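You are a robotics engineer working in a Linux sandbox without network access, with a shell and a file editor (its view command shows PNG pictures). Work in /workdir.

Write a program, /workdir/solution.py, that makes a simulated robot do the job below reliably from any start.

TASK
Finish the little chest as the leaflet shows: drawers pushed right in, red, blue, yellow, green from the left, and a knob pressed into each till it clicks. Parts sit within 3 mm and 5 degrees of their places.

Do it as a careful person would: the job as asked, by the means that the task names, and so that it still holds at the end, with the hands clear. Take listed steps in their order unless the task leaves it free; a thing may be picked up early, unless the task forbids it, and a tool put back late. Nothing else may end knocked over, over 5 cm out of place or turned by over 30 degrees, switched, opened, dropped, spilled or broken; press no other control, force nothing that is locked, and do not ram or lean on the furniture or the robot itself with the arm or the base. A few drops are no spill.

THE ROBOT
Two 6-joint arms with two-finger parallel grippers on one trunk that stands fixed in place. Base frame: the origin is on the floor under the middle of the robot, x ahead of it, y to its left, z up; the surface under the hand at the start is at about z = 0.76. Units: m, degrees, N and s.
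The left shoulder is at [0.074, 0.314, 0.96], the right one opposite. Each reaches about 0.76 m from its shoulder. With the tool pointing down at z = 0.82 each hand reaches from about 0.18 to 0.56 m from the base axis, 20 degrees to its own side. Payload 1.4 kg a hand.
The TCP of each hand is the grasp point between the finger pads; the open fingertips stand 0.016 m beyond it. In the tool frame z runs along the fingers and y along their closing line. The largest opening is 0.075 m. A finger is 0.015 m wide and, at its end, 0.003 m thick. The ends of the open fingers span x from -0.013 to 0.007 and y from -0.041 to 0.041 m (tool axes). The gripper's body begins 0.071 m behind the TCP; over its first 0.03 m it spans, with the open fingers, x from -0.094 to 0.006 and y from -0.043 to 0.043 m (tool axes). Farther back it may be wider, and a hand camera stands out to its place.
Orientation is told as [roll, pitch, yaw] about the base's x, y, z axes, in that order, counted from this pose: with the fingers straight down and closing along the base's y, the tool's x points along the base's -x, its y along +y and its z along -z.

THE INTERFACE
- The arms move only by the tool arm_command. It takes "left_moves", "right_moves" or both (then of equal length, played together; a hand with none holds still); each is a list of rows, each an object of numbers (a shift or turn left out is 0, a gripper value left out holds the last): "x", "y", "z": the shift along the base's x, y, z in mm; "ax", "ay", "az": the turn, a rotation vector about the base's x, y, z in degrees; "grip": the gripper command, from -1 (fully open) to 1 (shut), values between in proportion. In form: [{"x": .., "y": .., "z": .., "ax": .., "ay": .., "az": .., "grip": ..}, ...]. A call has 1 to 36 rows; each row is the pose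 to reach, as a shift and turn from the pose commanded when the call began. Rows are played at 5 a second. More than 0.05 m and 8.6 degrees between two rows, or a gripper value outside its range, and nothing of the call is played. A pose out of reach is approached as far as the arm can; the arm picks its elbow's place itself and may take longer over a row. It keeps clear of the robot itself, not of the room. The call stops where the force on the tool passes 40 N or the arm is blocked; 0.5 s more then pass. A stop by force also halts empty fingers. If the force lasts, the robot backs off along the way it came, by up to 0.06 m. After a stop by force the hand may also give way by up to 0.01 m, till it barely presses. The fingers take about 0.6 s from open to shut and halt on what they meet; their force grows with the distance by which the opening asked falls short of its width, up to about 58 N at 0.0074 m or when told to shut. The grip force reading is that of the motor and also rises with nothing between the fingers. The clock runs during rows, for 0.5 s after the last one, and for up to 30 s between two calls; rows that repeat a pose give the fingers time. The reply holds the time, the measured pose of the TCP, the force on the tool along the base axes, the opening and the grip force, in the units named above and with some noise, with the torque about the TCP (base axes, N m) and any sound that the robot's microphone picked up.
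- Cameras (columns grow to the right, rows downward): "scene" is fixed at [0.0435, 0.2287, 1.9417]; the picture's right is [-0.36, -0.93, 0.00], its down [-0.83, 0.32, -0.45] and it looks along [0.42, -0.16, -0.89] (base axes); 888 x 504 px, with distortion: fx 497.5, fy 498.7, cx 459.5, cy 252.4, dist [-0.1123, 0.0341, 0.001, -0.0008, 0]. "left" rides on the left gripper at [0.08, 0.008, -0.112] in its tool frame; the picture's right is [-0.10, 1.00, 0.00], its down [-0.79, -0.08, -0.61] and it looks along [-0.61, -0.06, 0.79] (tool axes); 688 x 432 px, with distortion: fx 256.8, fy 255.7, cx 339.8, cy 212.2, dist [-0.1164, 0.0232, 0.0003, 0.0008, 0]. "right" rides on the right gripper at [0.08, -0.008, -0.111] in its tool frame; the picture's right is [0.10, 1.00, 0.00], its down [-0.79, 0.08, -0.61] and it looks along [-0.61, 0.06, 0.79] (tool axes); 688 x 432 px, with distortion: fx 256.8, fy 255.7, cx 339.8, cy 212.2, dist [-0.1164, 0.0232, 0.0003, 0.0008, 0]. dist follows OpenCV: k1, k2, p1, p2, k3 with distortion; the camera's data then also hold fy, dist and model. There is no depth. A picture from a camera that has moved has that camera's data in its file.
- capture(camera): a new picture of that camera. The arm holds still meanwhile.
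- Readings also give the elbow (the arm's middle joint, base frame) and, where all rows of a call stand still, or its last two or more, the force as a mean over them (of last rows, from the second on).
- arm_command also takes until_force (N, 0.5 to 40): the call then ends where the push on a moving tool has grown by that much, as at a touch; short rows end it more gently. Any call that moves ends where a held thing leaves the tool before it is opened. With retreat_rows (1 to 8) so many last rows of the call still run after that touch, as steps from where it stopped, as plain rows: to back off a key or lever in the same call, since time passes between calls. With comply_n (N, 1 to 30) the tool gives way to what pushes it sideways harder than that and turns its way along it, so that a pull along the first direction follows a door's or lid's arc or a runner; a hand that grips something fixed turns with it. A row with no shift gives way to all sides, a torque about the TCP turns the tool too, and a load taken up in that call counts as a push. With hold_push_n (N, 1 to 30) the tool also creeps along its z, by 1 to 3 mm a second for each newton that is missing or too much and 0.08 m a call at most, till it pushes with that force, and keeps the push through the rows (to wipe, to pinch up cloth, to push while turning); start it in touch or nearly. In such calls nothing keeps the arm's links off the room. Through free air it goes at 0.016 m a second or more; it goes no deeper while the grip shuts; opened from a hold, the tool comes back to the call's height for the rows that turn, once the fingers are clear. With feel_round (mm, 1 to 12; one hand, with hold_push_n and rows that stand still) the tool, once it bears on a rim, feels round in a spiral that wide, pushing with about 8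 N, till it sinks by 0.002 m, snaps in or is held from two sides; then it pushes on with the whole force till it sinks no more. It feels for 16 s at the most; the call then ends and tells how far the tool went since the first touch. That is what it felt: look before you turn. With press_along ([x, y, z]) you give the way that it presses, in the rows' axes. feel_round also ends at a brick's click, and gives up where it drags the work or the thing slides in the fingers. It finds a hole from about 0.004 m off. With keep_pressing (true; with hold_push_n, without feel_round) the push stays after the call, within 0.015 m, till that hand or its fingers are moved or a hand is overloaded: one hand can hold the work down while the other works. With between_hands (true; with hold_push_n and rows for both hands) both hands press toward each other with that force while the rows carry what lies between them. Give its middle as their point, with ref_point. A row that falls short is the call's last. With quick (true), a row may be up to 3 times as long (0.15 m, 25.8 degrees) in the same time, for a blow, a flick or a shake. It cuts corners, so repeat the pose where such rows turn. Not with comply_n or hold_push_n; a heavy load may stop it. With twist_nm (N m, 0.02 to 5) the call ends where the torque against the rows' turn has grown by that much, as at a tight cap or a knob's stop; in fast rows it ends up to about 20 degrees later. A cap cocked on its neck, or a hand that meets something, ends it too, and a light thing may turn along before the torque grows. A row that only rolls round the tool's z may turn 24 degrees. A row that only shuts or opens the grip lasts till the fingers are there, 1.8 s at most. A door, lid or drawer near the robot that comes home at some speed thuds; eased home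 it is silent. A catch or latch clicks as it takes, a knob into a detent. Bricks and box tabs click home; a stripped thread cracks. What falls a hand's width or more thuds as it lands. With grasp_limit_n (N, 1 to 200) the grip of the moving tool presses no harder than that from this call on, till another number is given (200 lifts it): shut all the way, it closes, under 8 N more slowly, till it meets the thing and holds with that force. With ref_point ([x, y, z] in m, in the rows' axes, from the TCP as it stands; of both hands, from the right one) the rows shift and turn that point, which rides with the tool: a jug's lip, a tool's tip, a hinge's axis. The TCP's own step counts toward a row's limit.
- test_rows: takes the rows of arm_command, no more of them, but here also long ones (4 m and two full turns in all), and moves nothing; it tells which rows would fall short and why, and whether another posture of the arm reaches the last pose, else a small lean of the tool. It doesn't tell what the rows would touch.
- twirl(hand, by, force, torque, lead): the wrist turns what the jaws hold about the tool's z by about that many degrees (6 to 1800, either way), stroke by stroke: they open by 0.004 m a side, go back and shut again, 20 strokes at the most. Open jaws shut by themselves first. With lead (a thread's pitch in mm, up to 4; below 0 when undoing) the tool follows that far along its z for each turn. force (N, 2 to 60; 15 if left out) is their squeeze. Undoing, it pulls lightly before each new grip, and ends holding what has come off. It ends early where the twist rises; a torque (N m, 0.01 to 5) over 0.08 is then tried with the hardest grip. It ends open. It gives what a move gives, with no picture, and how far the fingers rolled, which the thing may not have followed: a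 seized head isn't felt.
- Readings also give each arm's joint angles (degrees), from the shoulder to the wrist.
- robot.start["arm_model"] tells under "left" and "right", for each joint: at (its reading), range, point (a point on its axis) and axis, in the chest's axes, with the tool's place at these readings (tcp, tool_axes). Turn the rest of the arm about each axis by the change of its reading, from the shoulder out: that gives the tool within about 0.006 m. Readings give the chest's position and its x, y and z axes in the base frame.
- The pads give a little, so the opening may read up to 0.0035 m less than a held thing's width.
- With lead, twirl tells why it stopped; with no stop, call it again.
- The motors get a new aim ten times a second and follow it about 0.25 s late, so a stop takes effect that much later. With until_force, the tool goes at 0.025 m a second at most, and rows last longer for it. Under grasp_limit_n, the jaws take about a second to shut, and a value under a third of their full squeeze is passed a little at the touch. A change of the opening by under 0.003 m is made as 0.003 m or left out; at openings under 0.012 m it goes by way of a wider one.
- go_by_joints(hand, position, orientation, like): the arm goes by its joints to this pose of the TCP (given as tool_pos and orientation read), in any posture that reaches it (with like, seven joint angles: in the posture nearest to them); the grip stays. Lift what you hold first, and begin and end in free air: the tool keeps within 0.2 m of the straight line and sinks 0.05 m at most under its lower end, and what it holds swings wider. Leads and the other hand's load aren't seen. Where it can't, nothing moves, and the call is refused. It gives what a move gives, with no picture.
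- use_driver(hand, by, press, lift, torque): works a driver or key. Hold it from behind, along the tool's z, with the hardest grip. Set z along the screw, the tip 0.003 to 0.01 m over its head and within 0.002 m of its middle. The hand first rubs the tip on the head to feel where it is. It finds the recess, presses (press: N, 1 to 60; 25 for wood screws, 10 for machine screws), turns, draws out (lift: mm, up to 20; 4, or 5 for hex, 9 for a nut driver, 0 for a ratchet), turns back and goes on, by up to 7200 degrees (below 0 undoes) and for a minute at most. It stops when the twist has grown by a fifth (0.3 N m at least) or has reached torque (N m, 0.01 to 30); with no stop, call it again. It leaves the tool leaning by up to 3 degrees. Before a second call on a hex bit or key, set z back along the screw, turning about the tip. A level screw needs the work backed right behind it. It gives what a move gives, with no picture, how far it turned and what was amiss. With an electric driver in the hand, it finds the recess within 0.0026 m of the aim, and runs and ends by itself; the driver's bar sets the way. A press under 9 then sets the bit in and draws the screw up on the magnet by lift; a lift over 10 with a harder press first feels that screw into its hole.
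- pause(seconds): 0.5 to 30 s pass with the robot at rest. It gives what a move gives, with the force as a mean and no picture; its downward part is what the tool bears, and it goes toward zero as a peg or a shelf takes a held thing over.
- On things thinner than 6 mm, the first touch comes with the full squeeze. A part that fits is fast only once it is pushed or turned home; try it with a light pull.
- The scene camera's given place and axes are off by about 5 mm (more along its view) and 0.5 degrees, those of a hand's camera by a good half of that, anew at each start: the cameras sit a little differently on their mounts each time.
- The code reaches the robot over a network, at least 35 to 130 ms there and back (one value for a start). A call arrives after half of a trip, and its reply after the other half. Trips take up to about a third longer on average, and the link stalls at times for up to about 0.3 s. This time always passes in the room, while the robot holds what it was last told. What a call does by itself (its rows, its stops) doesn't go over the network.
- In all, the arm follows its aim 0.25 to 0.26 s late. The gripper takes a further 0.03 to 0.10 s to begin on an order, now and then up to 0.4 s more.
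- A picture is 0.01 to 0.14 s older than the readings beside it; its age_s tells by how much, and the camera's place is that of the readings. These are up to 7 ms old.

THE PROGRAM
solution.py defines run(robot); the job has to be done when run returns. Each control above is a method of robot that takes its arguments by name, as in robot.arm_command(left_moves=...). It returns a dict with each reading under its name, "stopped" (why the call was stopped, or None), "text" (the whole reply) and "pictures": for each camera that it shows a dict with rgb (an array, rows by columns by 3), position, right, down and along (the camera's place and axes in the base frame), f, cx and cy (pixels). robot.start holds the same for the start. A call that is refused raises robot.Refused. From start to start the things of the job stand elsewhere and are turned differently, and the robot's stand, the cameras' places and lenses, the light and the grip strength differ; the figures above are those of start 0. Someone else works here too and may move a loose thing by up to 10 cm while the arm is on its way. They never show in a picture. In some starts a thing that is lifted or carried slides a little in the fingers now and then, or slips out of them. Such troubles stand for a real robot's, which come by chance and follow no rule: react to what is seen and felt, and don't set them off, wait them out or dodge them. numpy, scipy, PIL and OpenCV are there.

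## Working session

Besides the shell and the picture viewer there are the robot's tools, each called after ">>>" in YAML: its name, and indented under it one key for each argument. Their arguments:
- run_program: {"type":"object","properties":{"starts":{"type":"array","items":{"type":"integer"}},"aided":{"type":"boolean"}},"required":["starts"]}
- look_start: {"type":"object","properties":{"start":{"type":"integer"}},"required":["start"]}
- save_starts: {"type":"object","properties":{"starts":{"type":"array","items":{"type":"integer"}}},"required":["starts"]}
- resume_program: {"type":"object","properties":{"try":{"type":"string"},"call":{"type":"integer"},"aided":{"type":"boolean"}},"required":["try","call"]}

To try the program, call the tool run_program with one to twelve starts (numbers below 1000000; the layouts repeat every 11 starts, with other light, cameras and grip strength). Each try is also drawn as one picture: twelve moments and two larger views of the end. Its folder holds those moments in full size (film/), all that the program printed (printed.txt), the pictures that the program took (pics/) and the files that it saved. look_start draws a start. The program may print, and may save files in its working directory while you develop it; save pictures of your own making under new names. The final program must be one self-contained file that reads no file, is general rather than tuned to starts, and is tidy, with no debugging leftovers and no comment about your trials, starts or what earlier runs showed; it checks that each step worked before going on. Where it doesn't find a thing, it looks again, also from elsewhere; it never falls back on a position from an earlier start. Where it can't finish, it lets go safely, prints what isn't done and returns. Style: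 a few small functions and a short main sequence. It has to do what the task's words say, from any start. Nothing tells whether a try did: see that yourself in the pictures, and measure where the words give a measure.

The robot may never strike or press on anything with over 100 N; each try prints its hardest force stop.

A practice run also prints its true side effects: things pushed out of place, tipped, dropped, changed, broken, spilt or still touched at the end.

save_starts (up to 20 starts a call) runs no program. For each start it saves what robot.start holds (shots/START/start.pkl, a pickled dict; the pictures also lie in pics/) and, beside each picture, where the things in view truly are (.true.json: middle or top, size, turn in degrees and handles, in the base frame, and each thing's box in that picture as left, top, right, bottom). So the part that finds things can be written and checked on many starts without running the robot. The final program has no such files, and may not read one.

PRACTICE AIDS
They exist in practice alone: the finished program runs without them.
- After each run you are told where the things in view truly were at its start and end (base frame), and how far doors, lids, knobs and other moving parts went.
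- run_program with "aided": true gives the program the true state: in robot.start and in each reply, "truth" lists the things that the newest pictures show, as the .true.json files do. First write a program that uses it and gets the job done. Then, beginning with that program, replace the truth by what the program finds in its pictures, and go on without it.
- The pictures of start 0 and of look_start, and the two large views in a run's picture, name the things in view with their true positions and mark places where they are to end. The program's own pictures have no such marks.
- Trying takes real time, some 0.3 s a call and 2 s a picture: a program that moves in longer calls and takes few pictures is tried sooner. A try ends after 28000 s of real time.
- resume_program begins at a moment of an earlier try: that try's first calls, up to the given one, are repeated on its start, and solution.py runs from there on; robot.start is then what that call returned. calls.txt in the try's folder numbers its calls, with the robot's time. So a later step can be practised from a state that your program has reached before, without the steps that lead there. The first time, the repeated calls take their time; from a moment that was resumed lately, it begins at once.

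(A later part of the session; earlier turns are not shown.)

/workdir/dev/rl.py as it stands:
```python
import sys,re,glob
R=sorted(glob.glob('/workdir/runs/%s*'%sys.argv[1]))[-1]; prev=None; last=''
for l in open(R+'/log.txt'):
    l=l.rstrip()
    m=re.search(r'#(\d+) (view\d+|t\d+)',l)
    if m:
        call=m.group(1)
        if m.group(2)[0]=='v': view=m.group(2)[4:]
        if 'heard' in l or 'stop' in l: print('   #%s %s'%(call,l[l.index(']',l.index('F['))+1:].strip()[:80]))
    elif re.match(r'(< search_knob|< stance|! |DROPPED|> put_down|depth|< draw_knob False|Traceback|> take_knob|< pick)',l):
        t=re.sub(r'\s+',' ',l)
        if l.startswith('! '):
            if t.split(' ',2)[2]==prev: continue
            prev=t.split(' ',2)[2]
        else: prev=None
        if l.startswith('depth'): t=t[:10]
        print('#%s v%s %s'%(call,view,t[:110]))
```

```bash
cd /workdir/dev; python rl.py 021 | head -90 | cut -c1-130
```

```text
#7 v6 > take_knob (left, [ 51.3 210.0 31.6 | 0.0 0.0 0.0])
#15 v9 > put_down (left, [ -45.0 200.0 10.0 | 19.2 16.1 -98.6])
#22 v10 > take_knob (left, [ -45.0 200.0 11.5 |-15.3 18.3 78.9])
#30 v13 > put_down (left, [ -50.0 100.0 12.0 | 0.0 22.0 0.0])
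#35 v13 DROPPED red back
#36 v13 ! see_held the load has slipped out of the fingers
#42 v15 < draw_knob False
#48 v18 < search_knob [ -52.2 102.9 10.0 | 0.0 0.0 176.6]
#48 v18 < stance_for [ -52.2 102.9 10.0 | 0.7 22.0 -3.4]
#50 v19 > take_knob (left, [ -50.9 103.0 11.5 | 0.7 22.0 -3.4])
#56 v21 > put_down (left, [ -45.0 200.0 10.0 | 21.1 14.8 -108.5])
#66 v24 < search_knob [ -42.5 199.7 10.0 |-12.2 19.7 62.9]
#66 v24 < stance_for [ -42.5 199.7 10.0 |-12.2 19.7 62.9]
#68 v25 > take_knob (left, [ -43.0 200.8 11.3 |-12.2 19.7 62.9])
#78 v29 depth 10.6
   #82 heard: snap
#89 v31 > take_knob (left, [ -15.0 91.8 39.3 | 0.0 0.0 0.0])
#110 v39 > take_knob (left, [ 51.3 275.0 31.6 | 0.0 0.0 0.0])
#125 v44 DROPPED blue table
#126 v44 ! see_held the load has slipped out of the fingers
#132 v46 < draw_knob False
#138 v49 < search_knob [-122.7 199.4 -30.0 | -0.0 0.0 2.0]
#138 v49 < stance_for [-122.7 199.4 -30.0 | -0.0 0.0 2.0]
#140 v50 > take_knob (left, [-120.8 199.9 -28.4 | -0.0 0.0 2.0])
#151 v55 ! take_knob the fingers missed their aim
#157 v57 < draw_knob False
#163 v60 < search_knob [-122.7 199.5 -30.0 | -0.0 0.0 1.1]
#163 v60 < stance_for [-122.7 199.5 -30.0 | -0.0 0.0 1.1]
#165 v61 > take_knob (left, [-120.5 199.8 -28.4 | -0.0 0.0 1.1])
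#176 v66 ! take_knob the fingers missed their aim
#182 v68 < draw_knob False
#188 v71 < search_knob [-122.4 199.4 -30.0 | -0.0 0.0 0.7]
#188 v71 < stance_for [-122.4 199.4 -30.0 | -0.0 0.0 0.7]
#190 v72 > take_knob (left, [-120.8 199.7 -28.4 | -0.0 0.0 0.7])
#201 v77 ! take_knob the fingers missed their aim
#207 v79 < draw_knob False
#213 v82 < search_knob [-122.7 199.2 -30.0 | -0.0 0.0 1.3]
#213 v82 < stance_for [-122.7 199.2 -30.0 | -0.0 0.0 1.3]
#215 v83 > take_knob (left, [-120.9 199.8 -28.4 | -0.0 0.0 1.3])
#226 v88 ! take_knob the fingers missed their aim
#232 v90 < draw_knob False
#238 v93 < search_knob [-122.4 199.4 -30.0 | -0.0 0.0 -1.9]
#238 v93 < stance_for [-122.4 199.4 -30.0 | -0.0 0.0 -1.9]
#240 v94 > take_knob (left, [-120.9 199.7 -28.4 | -0.0 0.0 -1.9])
#251 v99 ! take_knob the fingers missed their aim
#257 v101 < draw_knob False
#263 v104 < search_knob [-122.4 199.4 -30.0 | -0.0 0.0 1.7]
#263 v104 < stance_for [-122.4 199.4 -30.0 | -0.0 0.0 1.7]
#265 v105 > take_knob (left, [-120.8 199.9 -28.4 | -0.0 0.0 1.7])
#276 v110 ! take_knob the fingers missed their aim
#282 v112 < draw_knob False
#288 v115 < search_knob [-122.6 199.4 -30.0 | -0.0 0.0 1.4]
#288 v115 < stance_for [-122.6 199.4 -30.0 | -0.0 0.0 1.4]
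#290 v116 > take_knob (left, [-120.8 199.9 -28.4 | -0.0 0.0 1.4])
#301 v121 ! take_knob the fingers missed their aim
#307 v123 < draw_knob False
#313 v126 < search_knob [-122.7 199.3 -30.0 | -0.0 0.0 -0.6]
#313 v126 < stance_for [-122.7 199.3 -30.0 | -0.0 0.0 -0.6]
#315 v127 > take_knob (left, [-121.2 199.8 -28.4 | -0.0 0.0 -0.6])
#326 v132 ! take_knob the fingers missed their aim
#332 v134 < draw_knob False
#338 v137 < search_knob [-122.6 199.4 -30.0 | -0.0 0.0 1.0]
#338 v137 < stance_for [-122.6 199.4 -30.0 | -0.0 0.0 1.0]
#340 v138 > take_knob (left, [-120.8 199.7 -28.4 | -0.0 0.0 1.0])
#351 v143 ! take_knob the fingers missed their aim
#357 v145 < draw_knob False
#363 v148 < search_knob [-122.6 199.5 -30.0 | -0.0 0.0 2.0]
#363 v148 < stance_for [-122.6 199.5 -30.0 | -0.0 0.0 2.0]
#365 v149 > take_knob (left, [-120.8 199.9 -28.4 | -0.0 0.0 2.0])
#376 v154 ! take_knob the fingers missed their aim
#382 v156 < draw_knob False
#388 v159 < search_knob [-121.7 199.3 -30.0 | 2.1 21.9 -11.0]
#388 v159 < stance_for [-121.7 199.3 -30.0 | 2.1 21.9 -11.0]
#390 v160 > take_knob (left, [-121.4 198.5 -28.5 | 2.1 21.9 -11.0])
#402 v165 depth 3.44
#408 v168 depth 2.79
#414 v171 depth 2.51
#424 v176 depth 1.37
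#434 v181 depth 5.01
#446 v187 depth 3.68
#458 v193 depth -7.5
#470 v199 depth 4.48
#471 v199 ! insert_knob the knob does not find the blue drawer's hole
#471 v199 > put_down (left, [ -50.0 20.0 14.0 | 0.0 30.0 0.0])
#494 v206 > take_knob (right, [ 51.3 -275.0 31.6 | 0.0 0.0 0.0])
#504 v210 > put_down (right, [ -45.0 -200.0 10.0 |-19.2 16.1 98.6])
#511 v211 > take_knob (right, [ -45.0 -200.0 11.5 | 15.3 18.3 -78.9])
   #518 stopped in row 8 (right hand): the force on the tool passed its limit at 41 N (t
   #520 stops so far: 1, the hardest at 41 N
   #522 stops so far: 1, the hardest at 41 N
```

View /workdir/runs/021_start8/film.png

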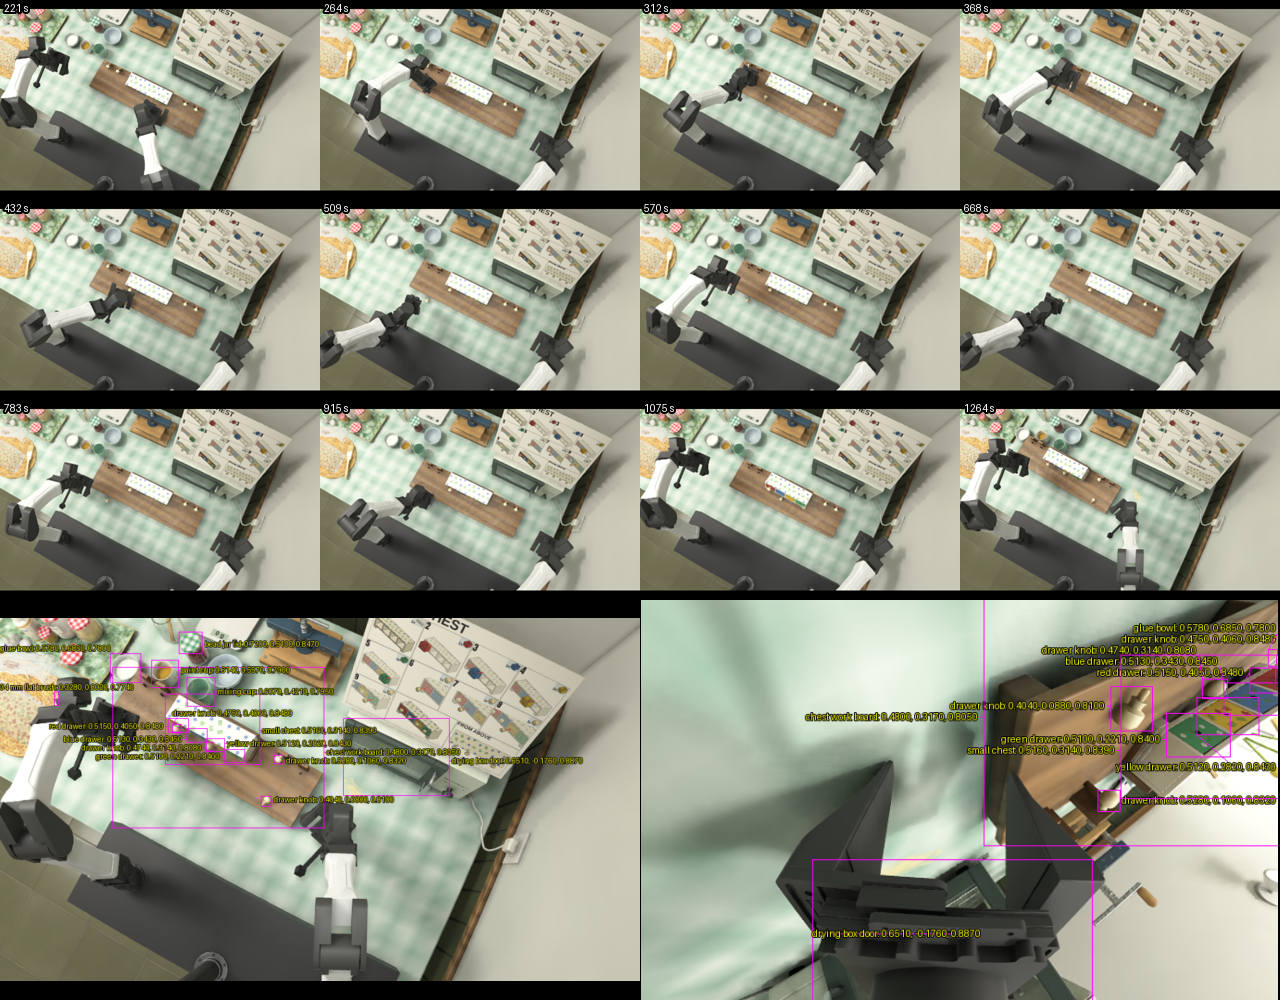

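```bash
cd /workdir/dev; ls; wc -l p*.py zdev.py; cat p1_base.py p2_shapes.py p3_view.py
```

```text
L.py
a1.py
a10.py
a2.py
a3.py
a4.py
a5.py
a6.py
a7.py
a8.py
a9.py
e1.py
e2.py
e3.py
e4.py
kin.py
kl.py
lib0.py
m1.py
m2.py
m3.py
m4.py
m5.py
m6.py
m7.py
m8.py
m9.py
mk.sh
old
p1_base.py
p2_shapes.py
p3_view.py
p4_arm.py
p5_find.py
p6_task.py
poses3.pkl
poses3b.pkl
rl.py
scene_eyes.pkl
seq.pkl
sl.py
t1.py
t2.py
t3.py
t4.py
t5.py
t6.py
view.py
vis0.py
vis1.py
x0.py
x1.py
x2.py
x3.py
x4.py
x5.py
x6.py
zdev.py
   73 p1_base.py
  137 p2_shapes.py
  170 p3_view.py
  191 p4_arm.py
   89 p5_find.py
  395 p6_task.py
   95 zdev.py
 1150 total
"""Finish the bead chest: four drawers into their bays, then a knob into each.

Lengths are in mm and angles in degrees; poses are 4 x 4 matrices. Unless told
otherwise they are in the chest's frame: its origin lies on the work board under
the middle of the chest's front, x points into the chest, y to the left, z up.
"""
from contextlib import suppress
from functools import cached_property, partial
from itertools import product
from operator import itemgetter

import cv2
import numpy as np
from numpy.linalg import inv, norm
from scipy.spatial.transform import Rotation


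class Trouble(Exception):
    """A step could not be done."""


# ------------------------------------------------------------------ geometry

def pose(at=(0, 0, 0), turn=(0, 0, 0)):
    """The pose at a place, turned by a rotation vector."""
    T = np.eye(4)
    T[:3, :3] = Rotation.from_rotvec(turn, degrees=True).as_matrix()
    T[:3, 3] = at
    return T


def turn_of(T):
    return Rotation.from_matrix(T[:3, :3]).as_rotvec(degrees=True)


def yaw_of(T):
    return np.degrees(np.arctan2(T[1, 0], T[0, 0]))


def level(T):
    return pose(T[:3, 3], (0, 0, yaw_of(T)))


def aimed(at, towards):
    """The pose at a place whose x axis points at another place."""
    x, y, z = np.subtract(towards, at)
    return pose(at, np.degrees([0, np.arctan2(-z, x), np.arctan2(y, x)]))


def apply(T, points):
    return np.asarray(points, float) @ T[:3, :3].T + T[:3, 3]


def gap(A, B):
    """The shift and turn (six numbers, outer axes) that lead from pose A to B."""
    return np.r_[B[:3, 3] - A[:3, 3], turn_of(B @ inv(A))]


def moved(T, by):
    """Pose T after a shift and turn as gap gives them."""
    by = np.r_[by, 0, 0, 0][:6]
    return pose(T[:3, 3] + by[:3], by[3:]) @ pose(turn=turn_of(T))


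def changed(points, pivot, changes):
    """Points after each of many shifts and turns that are told in the frame pivot."""
    turns = Rotation.from_rotvec(changes[:, 3:], degrees=True).as_matrix()
    return apply(pivot, apply(inv(pivot), points) @ turns.transpose(0, 2, 1) + changes[:, None, :3])


def tool(at, tilt, yaw=0):
    """A tool pose whose fingers lean forward by tilt from straight down."""
    return pose(at, (0, 0, yaw)) @ pose(turn=(0, 180 - tilt, 0))


# -------------------------------------------------------------------- shapes

COLOURS = ("red", "blue", "yellow", "green")
BAY_Y = dict(zip(COLOURS, (91.8, 30.6, -30.6, -91.8)))
BAY_Z = 39.3                  # height of a drawer's knob hole when it is in its bay
HOLDER_Y = dict(zip(COLOURS, (210, 275, -275, -210)))
BOARD_HEIGHT = 800.0          # of the board's top, in the base frame
TABLE_Z = -40.0
KNOB_LENGTH = 23.0            # from the middle of a knob's head to the tip of its peg

# Boxes, as their spans along x, y and z.
BOARD = (-93.9, 81.6), (-330, 330), (-10.8, 0)
CHEST = (0, 72.6), (-125.4, 125.4), (12.2, 66.9)
HOLDERS = [((42, 76), (y - 16, y + 16), (0, 44)) for y in HOLDER_Y.values()]


class Shape:
    """A thing's edges, cut into short pieces, and the boxes that it fills."""

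    def __init__(self, lines, boxes=(), piece=8, solid=None):
        self.solid = solid
        cuts = [(a, b, max(1, round(norm(b - a) / piece))) for a, b in np.array(lines, float)]
        self.points = np.array([a + (b - a) * (i + 0.5) / n for a, b, n in cuts for i in range(n)])
        self.halves = np.array([(b - a) * 0.4 / n for a, b, n in cuts for _ in range(n)])
        self.boxes = np.array(boxes, float).reshape(-1, 3, 2) + (0.3, -0.3)

    def seen_from(self, eye):
        """The middles and half lengths of the pieces that no box hides."""
        rays = (self.points - eye)[:, None, :, None] + 1e-9
        crossings = (self.boxes - eye[:, None]) / rays
        enters, leaves = crossings.min(3).max(2), crossings.max(3).min(2)
        free = ~((enters < leaves) & (enters < 1) & (leaves > 0)).any(1)
        return self.points[free], self.halves[free]


class Turned:
    """A thing of convex parts that are turned about its x axis; its only edge is its outline."""

    def __init__(self, *profiles):
        angles = np.radians(np.arange(0, 360, 5))
        self.parts = [np.array([(x, r * np.cos(a), r * np.sin(a)) for x, r in profile for a in angles])
                      for profile in profiles]
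        self.solid = np.concatenate(self.parts)

    def seen_from(self, eye):
        along = -eye / norm(eye)
        angles = np.radians(np.arange(0, 360, 10))
        outward = np.c_[np.cos(angles), np.sin(angles)] @ np.linalg.svd(along[None])[2][1:]

        def reach(points):
            return outward @ (points - eye).T / ((points - eye) @ along)

        rims = np.concatenate([part[reach(part).argmax(1)] for part in self.parts])
        free = np.all([(reach(rims).T > reach(part).max(1) - 1e-9).any(1) for part in self.parts], 0)
        return rims[free], np.tile(0.6 * np.cross(outward, along), (len(self.parts), 1))[free]


def loop(*corners):
    return list(zip(corners, corners[1:] + corners[:1]))


def frame(x, ys, zs):
    """The edges of an upright rectangle that faces the robot, the one at zs[0] last."""
    return loop((x, ys[0], zs[0]), (x, ys[0], zs[1]), (x, ys[1], zs[1]), (x, ys[1], zs[0]))


def lid(xs, ys, z):
    """The edges of a level rectangle."""
    return loop((xs[0], ys[0], z), (xs[1], ys[0], z), (xs[1], ys[1], z), (xs[0], ys[1], z))


def corners(*spans):
    return np.array(list(product(*spans)), float)


def filled(solid):
    """Points throughout a convex solid that is given by its corners."""
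    return np.concatenate([solid * a + end * (1 - a) for end in solid[:8] for a in (0.25, 0.5, 1)])


def jig_shape():
    """The chest on its work board, with the plates that hold the knobs."""
    deep, wide, high = CHEST
    lines = lid(deep, wide, high[1]) + frame(0, wide, high[::-1])[:3]
    lines += lid(*BOARD[:2], -0.2) + [[(BOARD[0][0], y, BOARD[2][0]) for y in BOARD[1]]]
    boxes = [CHEST, ((73, 80), wide, (0, 50))]
    for y in BAY_Y.values():
        lines += frame(0, (y - 27.55, y + 27.55), (18.7, 61.6))
    for side in (1, -1):
        lines += frame(0, (side * 105.5, side * 125.4), (12.2, 0))[:3]
    for y in HOLDER_Y.values():
        plate = (y - 16, y + 16)
        lines += frame(65.2, plate, (0, 43.6))[:3] + frame(75.2, plate, (0, 43.6))[:3]
        boxes += [((65.2, 75.2), plate, (0, 43.6)), ((44, 60), (y - 11, y + 11), (20, 43))]
    return Shape(lines, boxes)


def drawer_shape():
    """A drawer; the mouth of its knob hole is the origin."""
    hole = [(0, 3.35 * np.cos(a), 3.35 * np.sin(a)) for a in np.arange(12) * np.pi / 6]
    lines = frame(0, (-27, 27), (-21, 21)) + loop(*hole) + lid((8, 62), (-23.9, 23.9), 21)
    lines += [((0, y, z), (62, y, z)) for y in (-27, 27) for z in (-21, 21)]
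    boxes = [((0, 8), (-27, 27), (-21, 21)), ((0, 62), (-27, 27), (-21, -18)),
             ((0, 62), (23.9, 27), (-21, 21)), ((0, 62), (-27, -23.9), (-21, 21))]
    return Shape(lines, boxes, 6, corners((0, 66), (-27, 27), (-21, 21)))


def fingers_shape():
    """The outline of the open fingers, in the tool's frame."""
    lines = np.array([((7, 41, 13), (7, 45.25, -11)), ((7, 47, -15), (7, 58.3, -42)),
                      ((4, 37.7, 16), (-8, 38.2, 16)), ((-13, 38.7, 13), (-50, 42.3, -17)),
                      ((7, 38.6, 16.2), (7, 39.9, 16.2))])
    return Shape(np.r_[lines, lines * (1, -1, 1)], piece=5)


def gripper_solids(opening):
    """Convex solids that enclose the gripper, in the tool's frame."""
    finger = np.array([(7, 0, 16), (-13, 0, 16), (7, 4, 16), (-13, 4, 16), (7, 0, -56),
                       (7, 28, -56), (-70, 0, -40), (-70, 28, -56)]) + (0, opening / 2, 0)
    return [finger, finger * (1, -1, 1), corners((7, -90), (-60, 60), (-56, -75)),
            corners((7, -90), (-45, 45), (-70, -130))]


def keeps_off(T, boxes):
    """Whether the half open gripper and its camera keep off some boxes when the tool has pose T."""
    solids = gripper_solids(40) + [corners((55, 110), (-30, 30), (-150, -90))]
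    points = apply(T, np.concatenate([filled(solid) for solid in solids]))
    return not any(((points > low) & (points < high)).all(1).any() for low, high in np.swapaxes(boxes, 1, 2))


JIG, DRAWER, FINGERS = jig_shape(), drawer_shape(), fingers_shape()
FRONT = Shape(frame(0, (-27, 27), (-21, 21)), piece=6, solid=corners((0,), (-27, 27), (-21, 21)))
HEAD_PROFILE = [(-7.2, 5.5), (-6.4, 7.6), (-5, 9.2), (-3, 10), (4, 10), (6, 9), (7.2, 7)]
HEAD, KNOB = Turned(HEAD_PROFILE), Turned(HEAD_PROFILE, [(7, 4.4), (14.6, 5.4)], [(14, 3), (22, 3), (23, 2)])
KNOB_LIES = pose(turn=(0, 22, 0)), pose()      # a loose knob rests on its peg, or on its head alone


# -------------------------------------------------------------------- seeing

def camera_pose(picture):
    """Where the robot says that a picture was taken from, in the base frame."""
    axes = np.column_stack([picture[axis] for axis in ("right", "down", "along")])
    return pose(np.array(picture["position"]) * 1000, turn_of(axes))


class View:
    """A picture taken from the pose eye, in which known shapes can be located."""

    def __init__(self, picture, eye):
        self.eye, self.rgb = eye, np.ascontiguousarray(picture["rgb"])
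        self.focal = np.array([picture["f"], picture["fy"]])
        self.centre = np.array([picture["cx"], picture["cy"]])
        self.distortion = np.array(picture["dist"], float)
        self.smooth = cv2.GaussianBlur(np.log(self.rgb.astype(np.float32) + 30), (0, 0), 0.7)
        self.size = np.array(self.rgb.shape[1::-1])
        self.hidden = np.zeros(self.rgb.shape[:2], bool)

    @cached_property
    def hsv(self):
        image = cv2.GaussianBlur(self.rgb, (0, 0), 0.7).astype(np.float32) / 255
        return cv2.cvtColor(image, cv2.COLOR_RGB2HSV).transpose(2, 0, 1)

    @cached_property
    def standing_out(self):
        """How far each pixel differs in hue from its surroundings or is brighter, as no shadow is."""
        change = self.smooth - np.log(cv2.medianBlur(self.rgb, 61) + np.float32(30))
        brighter = change.mean(2)
        amount = 5 * norm(change - brighter[..., None], axis=2) + 2 * np.maximum(brighter, 0)
        return np.minimum(amount, 0.7) * ~self.hidden

    def project(self, points):
        """The pixels at which points appear."""
        points = apply(inv(self.eye), points)
        x, y = np.moveaxis(points[..., :2] / np.maximum(points[..., 2:], 1), -1, 0)
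        k1, k2, p1, p2, k3 = self.distortion
        r2 = np.minimum(x * x + y * y, 9)
        gain = 1 + r2 * (k1 + r2 * (k2 + r2 * k3)) + 2 * (p1 * y + p2 * x)
        return np.stack([x * gain + p2 * r2, y * gain + p1 * r2], -1) * self.focal + self.centre

    def on_level(self, pixels, z):
        """The points at height z that appear at these pixels."""
        flat = (np.array(pixels, float).reshape(-1, 1, 2) - self.centre) / self.focal
        flat = cv2.undistortPointsIter(flat, np.eye(3), self.distortion, None, None, (3, 50, 1e-9))
        rays = np.c_[flat[:, 0], np.ones(len(flat))] @ self.eye[:3, :3].T
        return self.eye[:3, 3] + rays * (z - self.eye[2, 3]) / np.minimum(rays[:, 2:], -1e-3)

    def outline(self, solid, grow=0):
        """The pixels that a convex solid covers."""
        points = filled(solid)
        points = points[apply(inv(self.eye), points)[:, 2] > 10]
        mask = np.zeros(self.hidden.shape, np.uint8)
        if len(points):
            cv2.fillConvexPoly(mask, cv2.convexHull(self.project(points).round().astype(np.int32)), 1)
        return cv2.dilate(mask, np.ones((2 * grow + 1,) * 2, np.uint8)) > 0

    def pieces(self, shape, T, hidden):
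        """The pieces of a shape's edges that can be seen when it has pose T."""
        points, halves = shape.seen_from((inv(T) @ self.eye)[:3, 3])
        pixels = self.project(apply(T, points)).round().astype(int)
        inside = ((pixels > 5) & (pixels < self.size - 6)).all(1)
        inside &= apply(inv(self.eye) @ T, points)[:, 2] > 20
        inside[inside] = ~hidden[pixels[inside, 1], pixels[inside, 0]]
        return points[inside], halves[inside]

    def nearest_edges(self, points, halves, reach, within):
        """For each piece, the picture's edge within reach pixels: place, normal and weight."""
        middles = self.project(points)
        along = (self.project(points + halves) - self.project(points - halves)) / 2
        normals = along[:, ::-1] * (-1, 1) / (norm(along, axis=1, keepdims=True) + 1e-9)
        steps = np.arange(-reach - 1, reach + 1.1, 0.5)
        grid = (middles[:, None, None] + along[:, None, None] * np.linspace(-1, 1, 5)[:, None, None]
                + normals[:, None, None] * steps[:, None]).astype(np.float32)
        strips = cv2.remap(self.smooth, grid.reshape(len(points), -1, 2), None, cv2.INTER_CUBIC,
                           borderMode=cv2.BORDER_REPLICATE).reshape(len(points), 5, -1, 3).mean(1)
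        rise = norm(strips[:, 2:] - strips[:, :-2], axis=2)
        left, here, right, steps = rise[:, :-2], rise[:, 1:-1], rise[:, 2:], steps[2:-2]
        merit = ((here >= left) & (here > right)) * np.sqrt(here) * np.exp(-(steps / reach) ** 2 * 1.4)
        u, v = np.moveaxis(np.clip(grid[:, 2, 2:-2].round().astype(int), 0, self.size - 1), -1, 0)
        merit *= within[v, u]
        best = np.arange(len(points)), merit.argmax(1)
        left, here, right = left[best], here[best], right[best]
        offsets = steps[best[1]] + (left - right) / np.minimum(left - 2 * here + right, -1e-9) / 4
        weights = np.clip((here - 0.025) / 0.08, 0, 1) * (merit[best] > 0)
        return middles + normals * (offsets * (weights > 0))[:, None], normals, weights

    @cached_property
    def edge_maps(self):
        """For four blurs, coarse to fine, how strong the edges of eight directions are."""
        image = cv2.GaussianBlur(self.smooth, (0, 0), 0.8)
        dx, dy = (cv2.Sobel(image, cv2.CV_32F, *order) / 8 for order in ((1, 0), (0, 1)))
        xx, xy, yy = (dx * dx).sum(2), (dx * dy).sum(2), (dy * dy).sum(2)
        maps = np.sqrt(np.abs([xx * c * c + 2 * xy * c * s + yy * s * s for c, s in
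                               [(np.cos(a), np.sin(a)) for a in np.arange(8) * np.pi / 8]]))
        maps = np.maximum(maps - np.roll(maps, 4, 0), 0).astype(np.float32)
        maps /= maps + 0.05
        return [np.stack([cv2.GaussianBlur(m, (0, 0), blur) - 0.7 * cv2.blur(m, (wide, wide))
                          for m in maps]) for blur, wide in ((5, 61), (3, 41), (2, 31), (1.2, 25))]

    def search(self, shape, guess, pivot, spread, within):
        """A few distinct changes of the guessed pose, about pivot, that put it on edges."""
        random = np.random.default_rng(0)
        points, halves = self.pieces(shape, guess, np.zeros_like(self.hidden))
        if not len(points):
            return []
        chosen = random.permutation(len(points))[:160]
        points, halves = apply(guess, points[chosen]), halves[chosen] @ guess[:3, :3].T
        along = self.project(points + halves) - self.project(points - halves)
        direction = np.round(np.arctan2(along[:, 0], -along[:, 1]) / np.pi * 8).astype(int) % 8
        changes = random.normal(size=(3000, 6)) * spread
        for maps, scatter in zip(self.edge_maps, (0, 0.3, 0.15, 0.08)):
            if scatter:
                changes = changes[:100].repeat(20, 0) + random.normal(size=(2000, 6)) * spread * scatter
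            pixels = self.project(changed(points, pivot, changes)).round().astype(int)
            u, v = np.moveaxis(np.clip(pixels, 0, self.size - 1), -1, 0)
            changes = changes[np.argsort(-(maps[direction, v, u] * within[v, u]).mean(1))]
        distinct = []
        for change in changes[:200]:
            if all(norm((change - other) / spread) > 0.6 for other in distinct):
                distinct.append(change)
        return distinct[:4]

    def fit(self, shape, guess, pivot, spread, within, change):
        """Draw a shape onto the nearest edges; gives the share that lies on them, and its pose."""
        for reach in (5, 3, 2, 2):
            T = pivot @ pose(change[:3], change[3:]) @ inv(pivot) @ guess
            points, halves = self.pieces(shape, T, self.hidden)
            if len(points) < 8:
                return 0, T
            edges, normals, weights = self.nearest_edges(apply(T, points), halves @ T[:3, :3].T, reach, within)
            trials = change + np.r_[np.zeros((1, 6)), np.eye(6) * 0.01]
            misses = ((self.project(changed(apply(guess, points), pivot, trials)) - edges) * normals).sum(2)
            miss, slopes = misses[0], (misses[1:] - misses[0]) / 0.01
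            for _ in range(4):
                weighted = slopes * weights / (1 + (miss / (0.3 * reach)) ** 2) ** 2
                step = np.linalg.solve(weighted @ slopes.T + np.diag(spread ** -2),
                                       weighted @ miss + change / spread ** 2)
                change, miss = change - step, miss - step @ slopes
        quality = np.mean(weights * np.exp(-miss ** 2 / 1.3)) - 0.004 * norm(change / spread) ** 2
        return quality, pivot @ pose(change[:3], change[3:]) @ inv(pivot) @ guess

    def overlap(self, solid, paint):
        """Near 1 where a paint fills a solid's outline and ends there."""
        body, near, far = (self.outline(solid, grow) & ~self.hidden for grow in (0, 2, 5))
        fill, spill = (paint[part].sum() / (part.sum() + 1) for part in (body, far & ~near))
        return min(1, fill / 0.6) * (1 - spill)

    def likeness(self, shape, T):
        """How like a small turned shape's silhouette the pixels are that stand out near it."""
        middle, silhouette = self.project(T[:3, 3]), np.zeros((61, 61), np.uint8)
        for part in shape.parts:
            pixels = (self.project(apply(T, part)) - middle + 30) * 16
            cv2.fillConvexPoly(silhouette, cv2.convexHull(pixels.astype(np.int32)), 255, cv2.LINE_AA, 4)
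        window = cv2.getRectSubPix(self.standing_out, (85, 85), tuple(middle))
        return cv2.matchTemplate(window, cv2.blur(np.float32(silhouette), (3, 3)), cv2.TM_CCOEFF_NORMED).max()

    def locate(self, shape, guess, spread, pivot, paint=None):
        """The best fit of a shape; spread tells how far it may be shifted and turned about pivot."""
        within = ~self.hidden
        if paint is not None:
            within &= cv2.dilate(paint.astype(np.uint8), np.ones((5, 5), np.uint8)) > 0
        task = shape, guess, pivot, np.array(spread, float), within
        fits = [self.fit(*task, start) for start in [np.zeros(6)] + self.search(*task)]
        if paint is not None:
            fits = [(quality * self.overlap(apply(T, shape.solid), paint), T) for quality, T in fits]
        return max(fits, key=itemgetter(0))
```

```bash
cd /workdir/dev; cat p4_arm.py p5_find.py
```

```text
# ---------------------------------------------------------------------- arms

FRICTION_LAG = np.array([0.41, 0.64, 0.47, 0.37, 0.40, 0.32])   # by how much each joint trails
PLAY = 0.15                   # between the first joint and the motor that is read
ROW = ("x", "y", "z", "ax", "ay", "az")


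class Joints:
    """The kinematics of one arm, in the base frame."""

    def __init__(self, start, side):
        model = start["arm_model"][side]
        used = [i for i, axis in enumerate(model["axis"]) if norm(axis) > 0.5]
        trunk = np.array(start["chest position"]) * 1000
        self.rest = np.array(model["at"])[used]
        self.low, self.high = np.array(model["range"])[used].T
        self.points = np.array(model["point"])[used] * 1000 + trunk
        self.axes = np.array([model["axis"][i] / norm(model["axis"][i]) for i in used])
        self.tip = pose(np.array(model["tcp"]) * 1000 + trunk,
                        turn_of(np.array(model["tool_axes"]).T))

    def forward(self, angles):
        """The tool's pose, and its motion per degree of each joint."""
        turns = Rotation.from_rotvec(self.axes * (angles - self.rest)[:, None], degrees=True)
        R, shift, points, axes = np.eye(3), np.zeros(3), [], []
        for point, axis, turn in zip(self.points, self.axes, turns.as_matrix()):
            points.append(R @ point + shift)
            axes.append(R @ axis)
            R, shift = R @ turn, shift + R @ (point - turn @ point)
        T = np.vstack([np.c_[R, shift], [0, 0, 0, 1]]) @ self.tip
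        return T, np.c_[np.radians(np.cross(axes, T[:3, 3] - points)), axes].T

    def inverse(self, target, angles=None):
        """Joint angles for a pose, and by how many mm they fall short of it."""
        angles = self.rest if angles is None else angles
        weight = np.array([1, 1, 1, 4, 4, 4])
        for _ in range(40):
            T, jacobian = self.forward(angles)
            miss, J = gap(T, target) * weight, jacobian * weight[:, None]
            if norm(miss) < 0.01:
                break
            step = np.linalg.solve(J.T @ J + 0.02 * np.eye(6), J.T @ miss)
            angles = np.clip(angles + step / max(1, abs(step).max() / 15), self.low, self.high)
        return angles, norm(miss)


class Arm:
    """One arm. Its readings are off, so each look at the chest tells anew by how much."""

    def __init__(self, robot, side):
        self.robot, self.side, self.sign = robot, side, 1 if side == "left" else -1
        self.joints = Joints(robot.start, side)
        self.angles, self.lag, self.clicked = self.joints.rest, np.zeros(6), False
        self.chest, self.offset, self.angles_seen = np.eye(4), np.zeros(6), None
        self.held = None      # a held thing's pose in the tool's frame
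        self.rest = None      # and a pose in which it can lie on the board
        self.note(robot.start)
        picture = robot.start["pictures"][side]
        self.told_mount = inv(self.reading) @ camera_pose(picture)
        quality, T = View(picture, self.told_mount).locate(FINGERS, pose(), [3] * 3 + [0.06] * 3, pose())
        self.mount = inv(T) @ self.told_mount if quality > 0.3 else self.told_mount

    @property
    def pose(self):
        return moved(inv(self.chest) @ self.reading, self.offset)

    def note(self, reply):
        turn = Rotation.from_euler("xyz", reply[self.side + "_orientation"], degrees=True)
        at = np.array(reply[self.side + "_tool_pos"]) * 1000
        self.read(pose(at, turn.as_rotvec(degrees=True)) @ tool((0, 0, 0), 0))
        self.force = reply[self.side + "_contact_force"]
        self.opening = reply[self.side + "_grip_width"] * 1000

    def read(self, told):
        first, *others = self.joints.inverse(told, self.angles)[0]
        self.angles = np.r_[np.clip(self.angles[0], first - PLAY, first + PLAY), others]
        self.reading = self.joints.forward(self.angles)[0]

    def angles_for(self, target, near):
        return self.joints.inverse(self.chest @ moved(target, -self.offset), near)

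    def ease(self, *targets):
        """How far the elbow stays bent at the worst of some poses; 0 if one is out of reach."""
        found = [self.angles_for(target, self.joints.rest) for target in targets]
        return min(angles[2] if short < 0.5 else 0 for angles, short in found)

    def reaches(self, target):
        """Whether the robot itself finds a pose in reach and clear of its body."""
        row = dict(zip(ROW, gap(self.reading, self.chest @ moved(target, -self.offset)).tolist()))
        return "fall short" not in self.robot.test_rows(**{self.side + "_moves": [row]})["text"]

    def play(self, rows, **options):
        try:
            reply = self.robot.arm_command(**{self.side + "_moves": rows}, **options)
        except self.robot.Refused as refusal:
            raise Trouble("a move was refused: %s" % refusal) from None
        self.note(reply)
        self.clicked |= "snap" in reply["text"]
        return reply

    def grip(self, opening):
        self.play([{"grip": 1 - opening / 37.5}] * 2)

    def follow(self, path, opening=None, touching=False, **options):
        """Play a path of poses; each joint is led by as much as friction holds it back."""
        before = last = angles = self.angles
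        aim = self.joints.forward(before + self.lag)[0]
        lead, shift, rows = np.zeros(6), np.zeros(6), []
        for target in path:
            angles = self.angles_for(target, angles)[0]
            going = abs(angles - last) > 0.06
            share = np.minimum(1, 0.65 + 0.2 * abs(angles - before))
            lead = np.where(going, FRICTION_LAG * share * np.sign(angles - last), lead)
            last = np.where(going, angles, last)
            step = gap(aim, self.joints.forward(angles + lead)[0]) - shift
            shift += step / max(1, norm(step[:3]) / 48, norm(step[3:]) / 8.2)
            rows.append(dict(zip(ROW, shift.round(3).tolist())))
            if opening is not None:
                rows[-1]["grip"] = 1 - opening / 37.5
        reply = self.play(rows, **options)
        self.lag = angles + lead - self.angles
        if reply["stopped"]:
            self.lag = np.zeros(6)
        elif not touching:
            slid = (self.angles - before) * lead > 0.15 * FRICTION_LAG
            self.lag = np.where(slid, lead, np.clip(self.lag, -FRICTION_LAG, FRICTION_LAG))
        return reply

    def go(self, *targets, step=22, **options):
        """Move in straight lines through some poses; tells whether nothing stopped the arm."""
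        path = [self.pose]
        for target in targets:
            start, way = path[-1], gap(path[-1], target)
            if norm(way) < 1 and target is not targets[-1]:
                continue
            count = max(3, int(max(norm(way[:3]) / step, norm(way[3:]) / 4)) + 2)
            path += [moved(start, way * np.sin(np.pi / 2 * i / count) ** 2) for i in range(1, count + 1)]
        calls = np.array_split(path[1:], (len(path) + 34) // 36)
        return not any(self.follow(part, **options)["stopped"] for part in calls)

    def shift(self, *steps):
        """Play steps of the command itself, each a shift and turn from where it now stands."""
        axes = np.kron(np.eye(2), self.chest[:3, :3])
        return self.play([dict(zip(ROW, (axes @ np.r_[step, 0, 0, 0][:6]).round(3).tolist())) for step in steps])

    def weave(self, depth):
        """Go on along x, swaying sideways. Where the way is barred the wrist bends down
        under the push, so a tip that starts high sweeps over the face till it finds its hole."""
        steps = np.arange(1, 25)
        sway = 3 * np.sin(steps * np.pi / 3) * np.minimum(1, (24 - steps) / 5)
        self.follow([moved(self.pose, (depth * i / 24, y, 0)) for i, y in zip(steps, sway)], touching=True)

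    def travel(self, *targets, opening=75):
        """Go to some poses by a way that passes over the things on the board."""
        if norm(gap(self.pose, targets[0])[:3]) > 35:
            targets = *(moved(T, (0, 0, max(0, 85 - T[2, 3]))) for T in (self.pose, targets[0])), *targets
        if not self.go(*targets, opening=opening):
            raise Trouble("the %s arm was stopped on its way" % self.side)

    def park(self):
        rest = tool((-90, 450 * self.sign, 140), 20)
        if norm(gap(self.pose, rest)[:3]) > 40:
            self.travel(rest)

    def look(self, load=None):
        """Take a picture and learn from it where the tool is; load is a solid in its frame."""
        reply = self.robot.capture(camera=self.side)
        picture = reply["pictures"][self.side]
        self.clicked |= "snap" in reply["text"]
        self.read(camera_pose(picture) @ inv(self.told_mount))
        view = View(picture, self.pose @ self.mount)
        gripper = np.any([view.outline(apply(self.pose, part), 3) for part in gripper_solids(self.opening)], 0)
        view.hidden = gripper if load is None else gripper | view.outline(apply(self.pose, load), 4)
        way = 150 if self.angles_seen is None else min(60, norm(self.angles - self.angles_seen))
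        fits = [(0.35, None)]
        for doubt in (way, 200):
            spread = [2 + 0.07 * doubt] * 3 + [0.5 + 0.02 * doubt] * 3
            fits.append(view.locate(JIG, pose(), spread, pose(self.pose[:3, 3])))
            if fits[-1][0] > 0.65:
                break
        view.quality, T = max(fits, key=itemgetter(0))
        if T is None:
            raise Trouble("the %s hand has lost sight of the chest" % self.side)
        view.eye, view.hidden, self.angles_seen = inv(T) @ view.eye, gripper, self.angles
        self.offset = gap(inv(self.chest) @ self.reading, view.eye @ inv(self.mount))
        return view

    def look_from(self, target):
        self.travel(target)
        return self.look()


# ------------------------------------------------------------ finding things

# For each paint: its hue, how far that may be off, and its least saturation.
PAINTS = {"red": (3, 14, 0.4), "blue": (215, 22, 0.25), "yellow": (48, 10, 0.52), "green": (138, 28, 0.3)}


def find_chest(picture):
    """The chest's pose in the base frame, or None."""
    view = View(picture, camera_pose(picture))
    guesses = [pose((x, y, BOARD_HEIGHT)) for x in (430, 510) for y in range(-160, 161, 80)]
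    quality, T = max((view.locate(JIG, guess, (25, 25, 4, 0.5, 0.5, 5), guess) for guess in guesses),
                     key=itemgetter(0))
    return pose(T[:3, 3], (0, 0, yaw_of(T))) if quality > 0.4 else None


def bay(colour, x=0.6):
    """A drawer's pose in its bay when its front is at x."""
    return pose((x, BAY_Y[colour], BAY_Z))


def painted(view, colour):
    hue, leeway, least = PAINTS[colour]
    hues, saturation, value = view.hsv
    return (abs((hues - hue + 180) % 360 - 180) < leeway) & (saturation > least) & (value > 0.06)


def fit_drawer(view, colour, guess, spread):
    """How well a drawer of this colour fits near a guessed pose, and its pose."""
    return view.locate(DRAWER, guess, spread, guess @ pose((33, 0, 0)), painted(view, colour))


def fit_bay(view, colour):
    """How well a drawer fits in its bay, shut or part way in, and its pose."""
    shut = view.locate(FRONT, bay(colour), (5, 0.6, 0.4, 0.2, 0.2, 0.2), bay(colour), painted(view, colour))
    return max(shut, fit_drawer(view, colour, bay(colour, -35), (15, 0.7, 1, 0.5, 1.5, 0.7)), key=itemgetter(0))


def fit_head(view, guess, spread):
    """How well a knob's head fits near a guessed pose, and its pose."""
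    return view.locate(HEAD, guess, (*spread, 0.1, 0.1, 0.1), guess)


def blobs(mask, most):
    """The middles of the largest patches of a mask."""
    mask = cv2.morphologyEx(mask.astype(np.uint8), cv2.MORPH_OPEN, np.ones((3, 3), np.uint8))
    _, _, stats, middles = cv2.connectedComponentsWithStats(mask)
    return middles[1:][np.argsort(-stats[1:, cv2.CC_STAT_AREA])[:most]]


def find_drawer(view, colour):
    """The pose of a drawer, in its bay or loose, or None."""
    fits = [(0.4, None), fit_bay(view, colour)]
    for middle in blobs(painted(view, colour) & ~view.hidden, 3):
        x, y, _ = view.on_level(middle, 25)[0]
        if -150 < x < (110 if abs(y) > 135 else -10) and abs(y) < 380:
            for yaw in (0, 40, -40):
                guess = pose((x, y, 21), (0, 0, yaw)) @ pose((-33, 0, 0))
                fits.append(fit_drawer(view, colour, guess, (10, 10, 1, 0.5, 0.5, 12)))
    return max(fits, key=itemgetter(0))[1]


def over_board(point):
    return BOARD[0][0] < point[0] and abs(point[1]) < BOARD[1][1]


def fit_loose_knob(head, *views):
    """How well a knob fits that lies with its head near a place, and its pose."""
    fits = []
    for lie in KNOB_LIES:
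        guesses = [pose(head, (0, 0, yaw)) @ lie for yaw in range(-180, 180, 5)]
        guess = max(guesses, key=lambda T: sum(view.likeness(KNOB, T) for view in views))
        qualities, poses = zip(*(view.locate(KNOB, guess, (5, 5, 0.3, 0.1, 0.1, 3), pose(head)) for view in views))
        fits.append((np.mean(qualities), poses[-1]))
    return max(fits, key=itemgetter(0))


def find_loose_knobs(view, obstacles):
    """Where the heads of knobs seem to lie on the board or the table, the likeliest first."""
    view.hidden = np.any([view.hidden] + [view.outline(corners(*box), 1) for box in obstacles], 0)
    cream, fits = (view.standing_out > 0.35) & (abs(view.hsv[0] - 48) < 25), []
    for middle in blobs(cv2.erode(cream.astype(np.uint8), np.ones((5, 5), np.uint8)), 12):
        head = view.on_level(middle, 10)[0]
        if not over_board(head):
            head = view.on_level(middle, TABLE_Z + 10)[0]
        if -330 < head[0] < 80 and abs(head[1]) < 400 and over_board(head) == (head[2] > 0):
            fits.append(fit_loose_knob(head, view))
    return [T[:3, 3] for quality, T in sorted(fits, key=itemgetter(0), reverse=True) if quality > 0.42]
```

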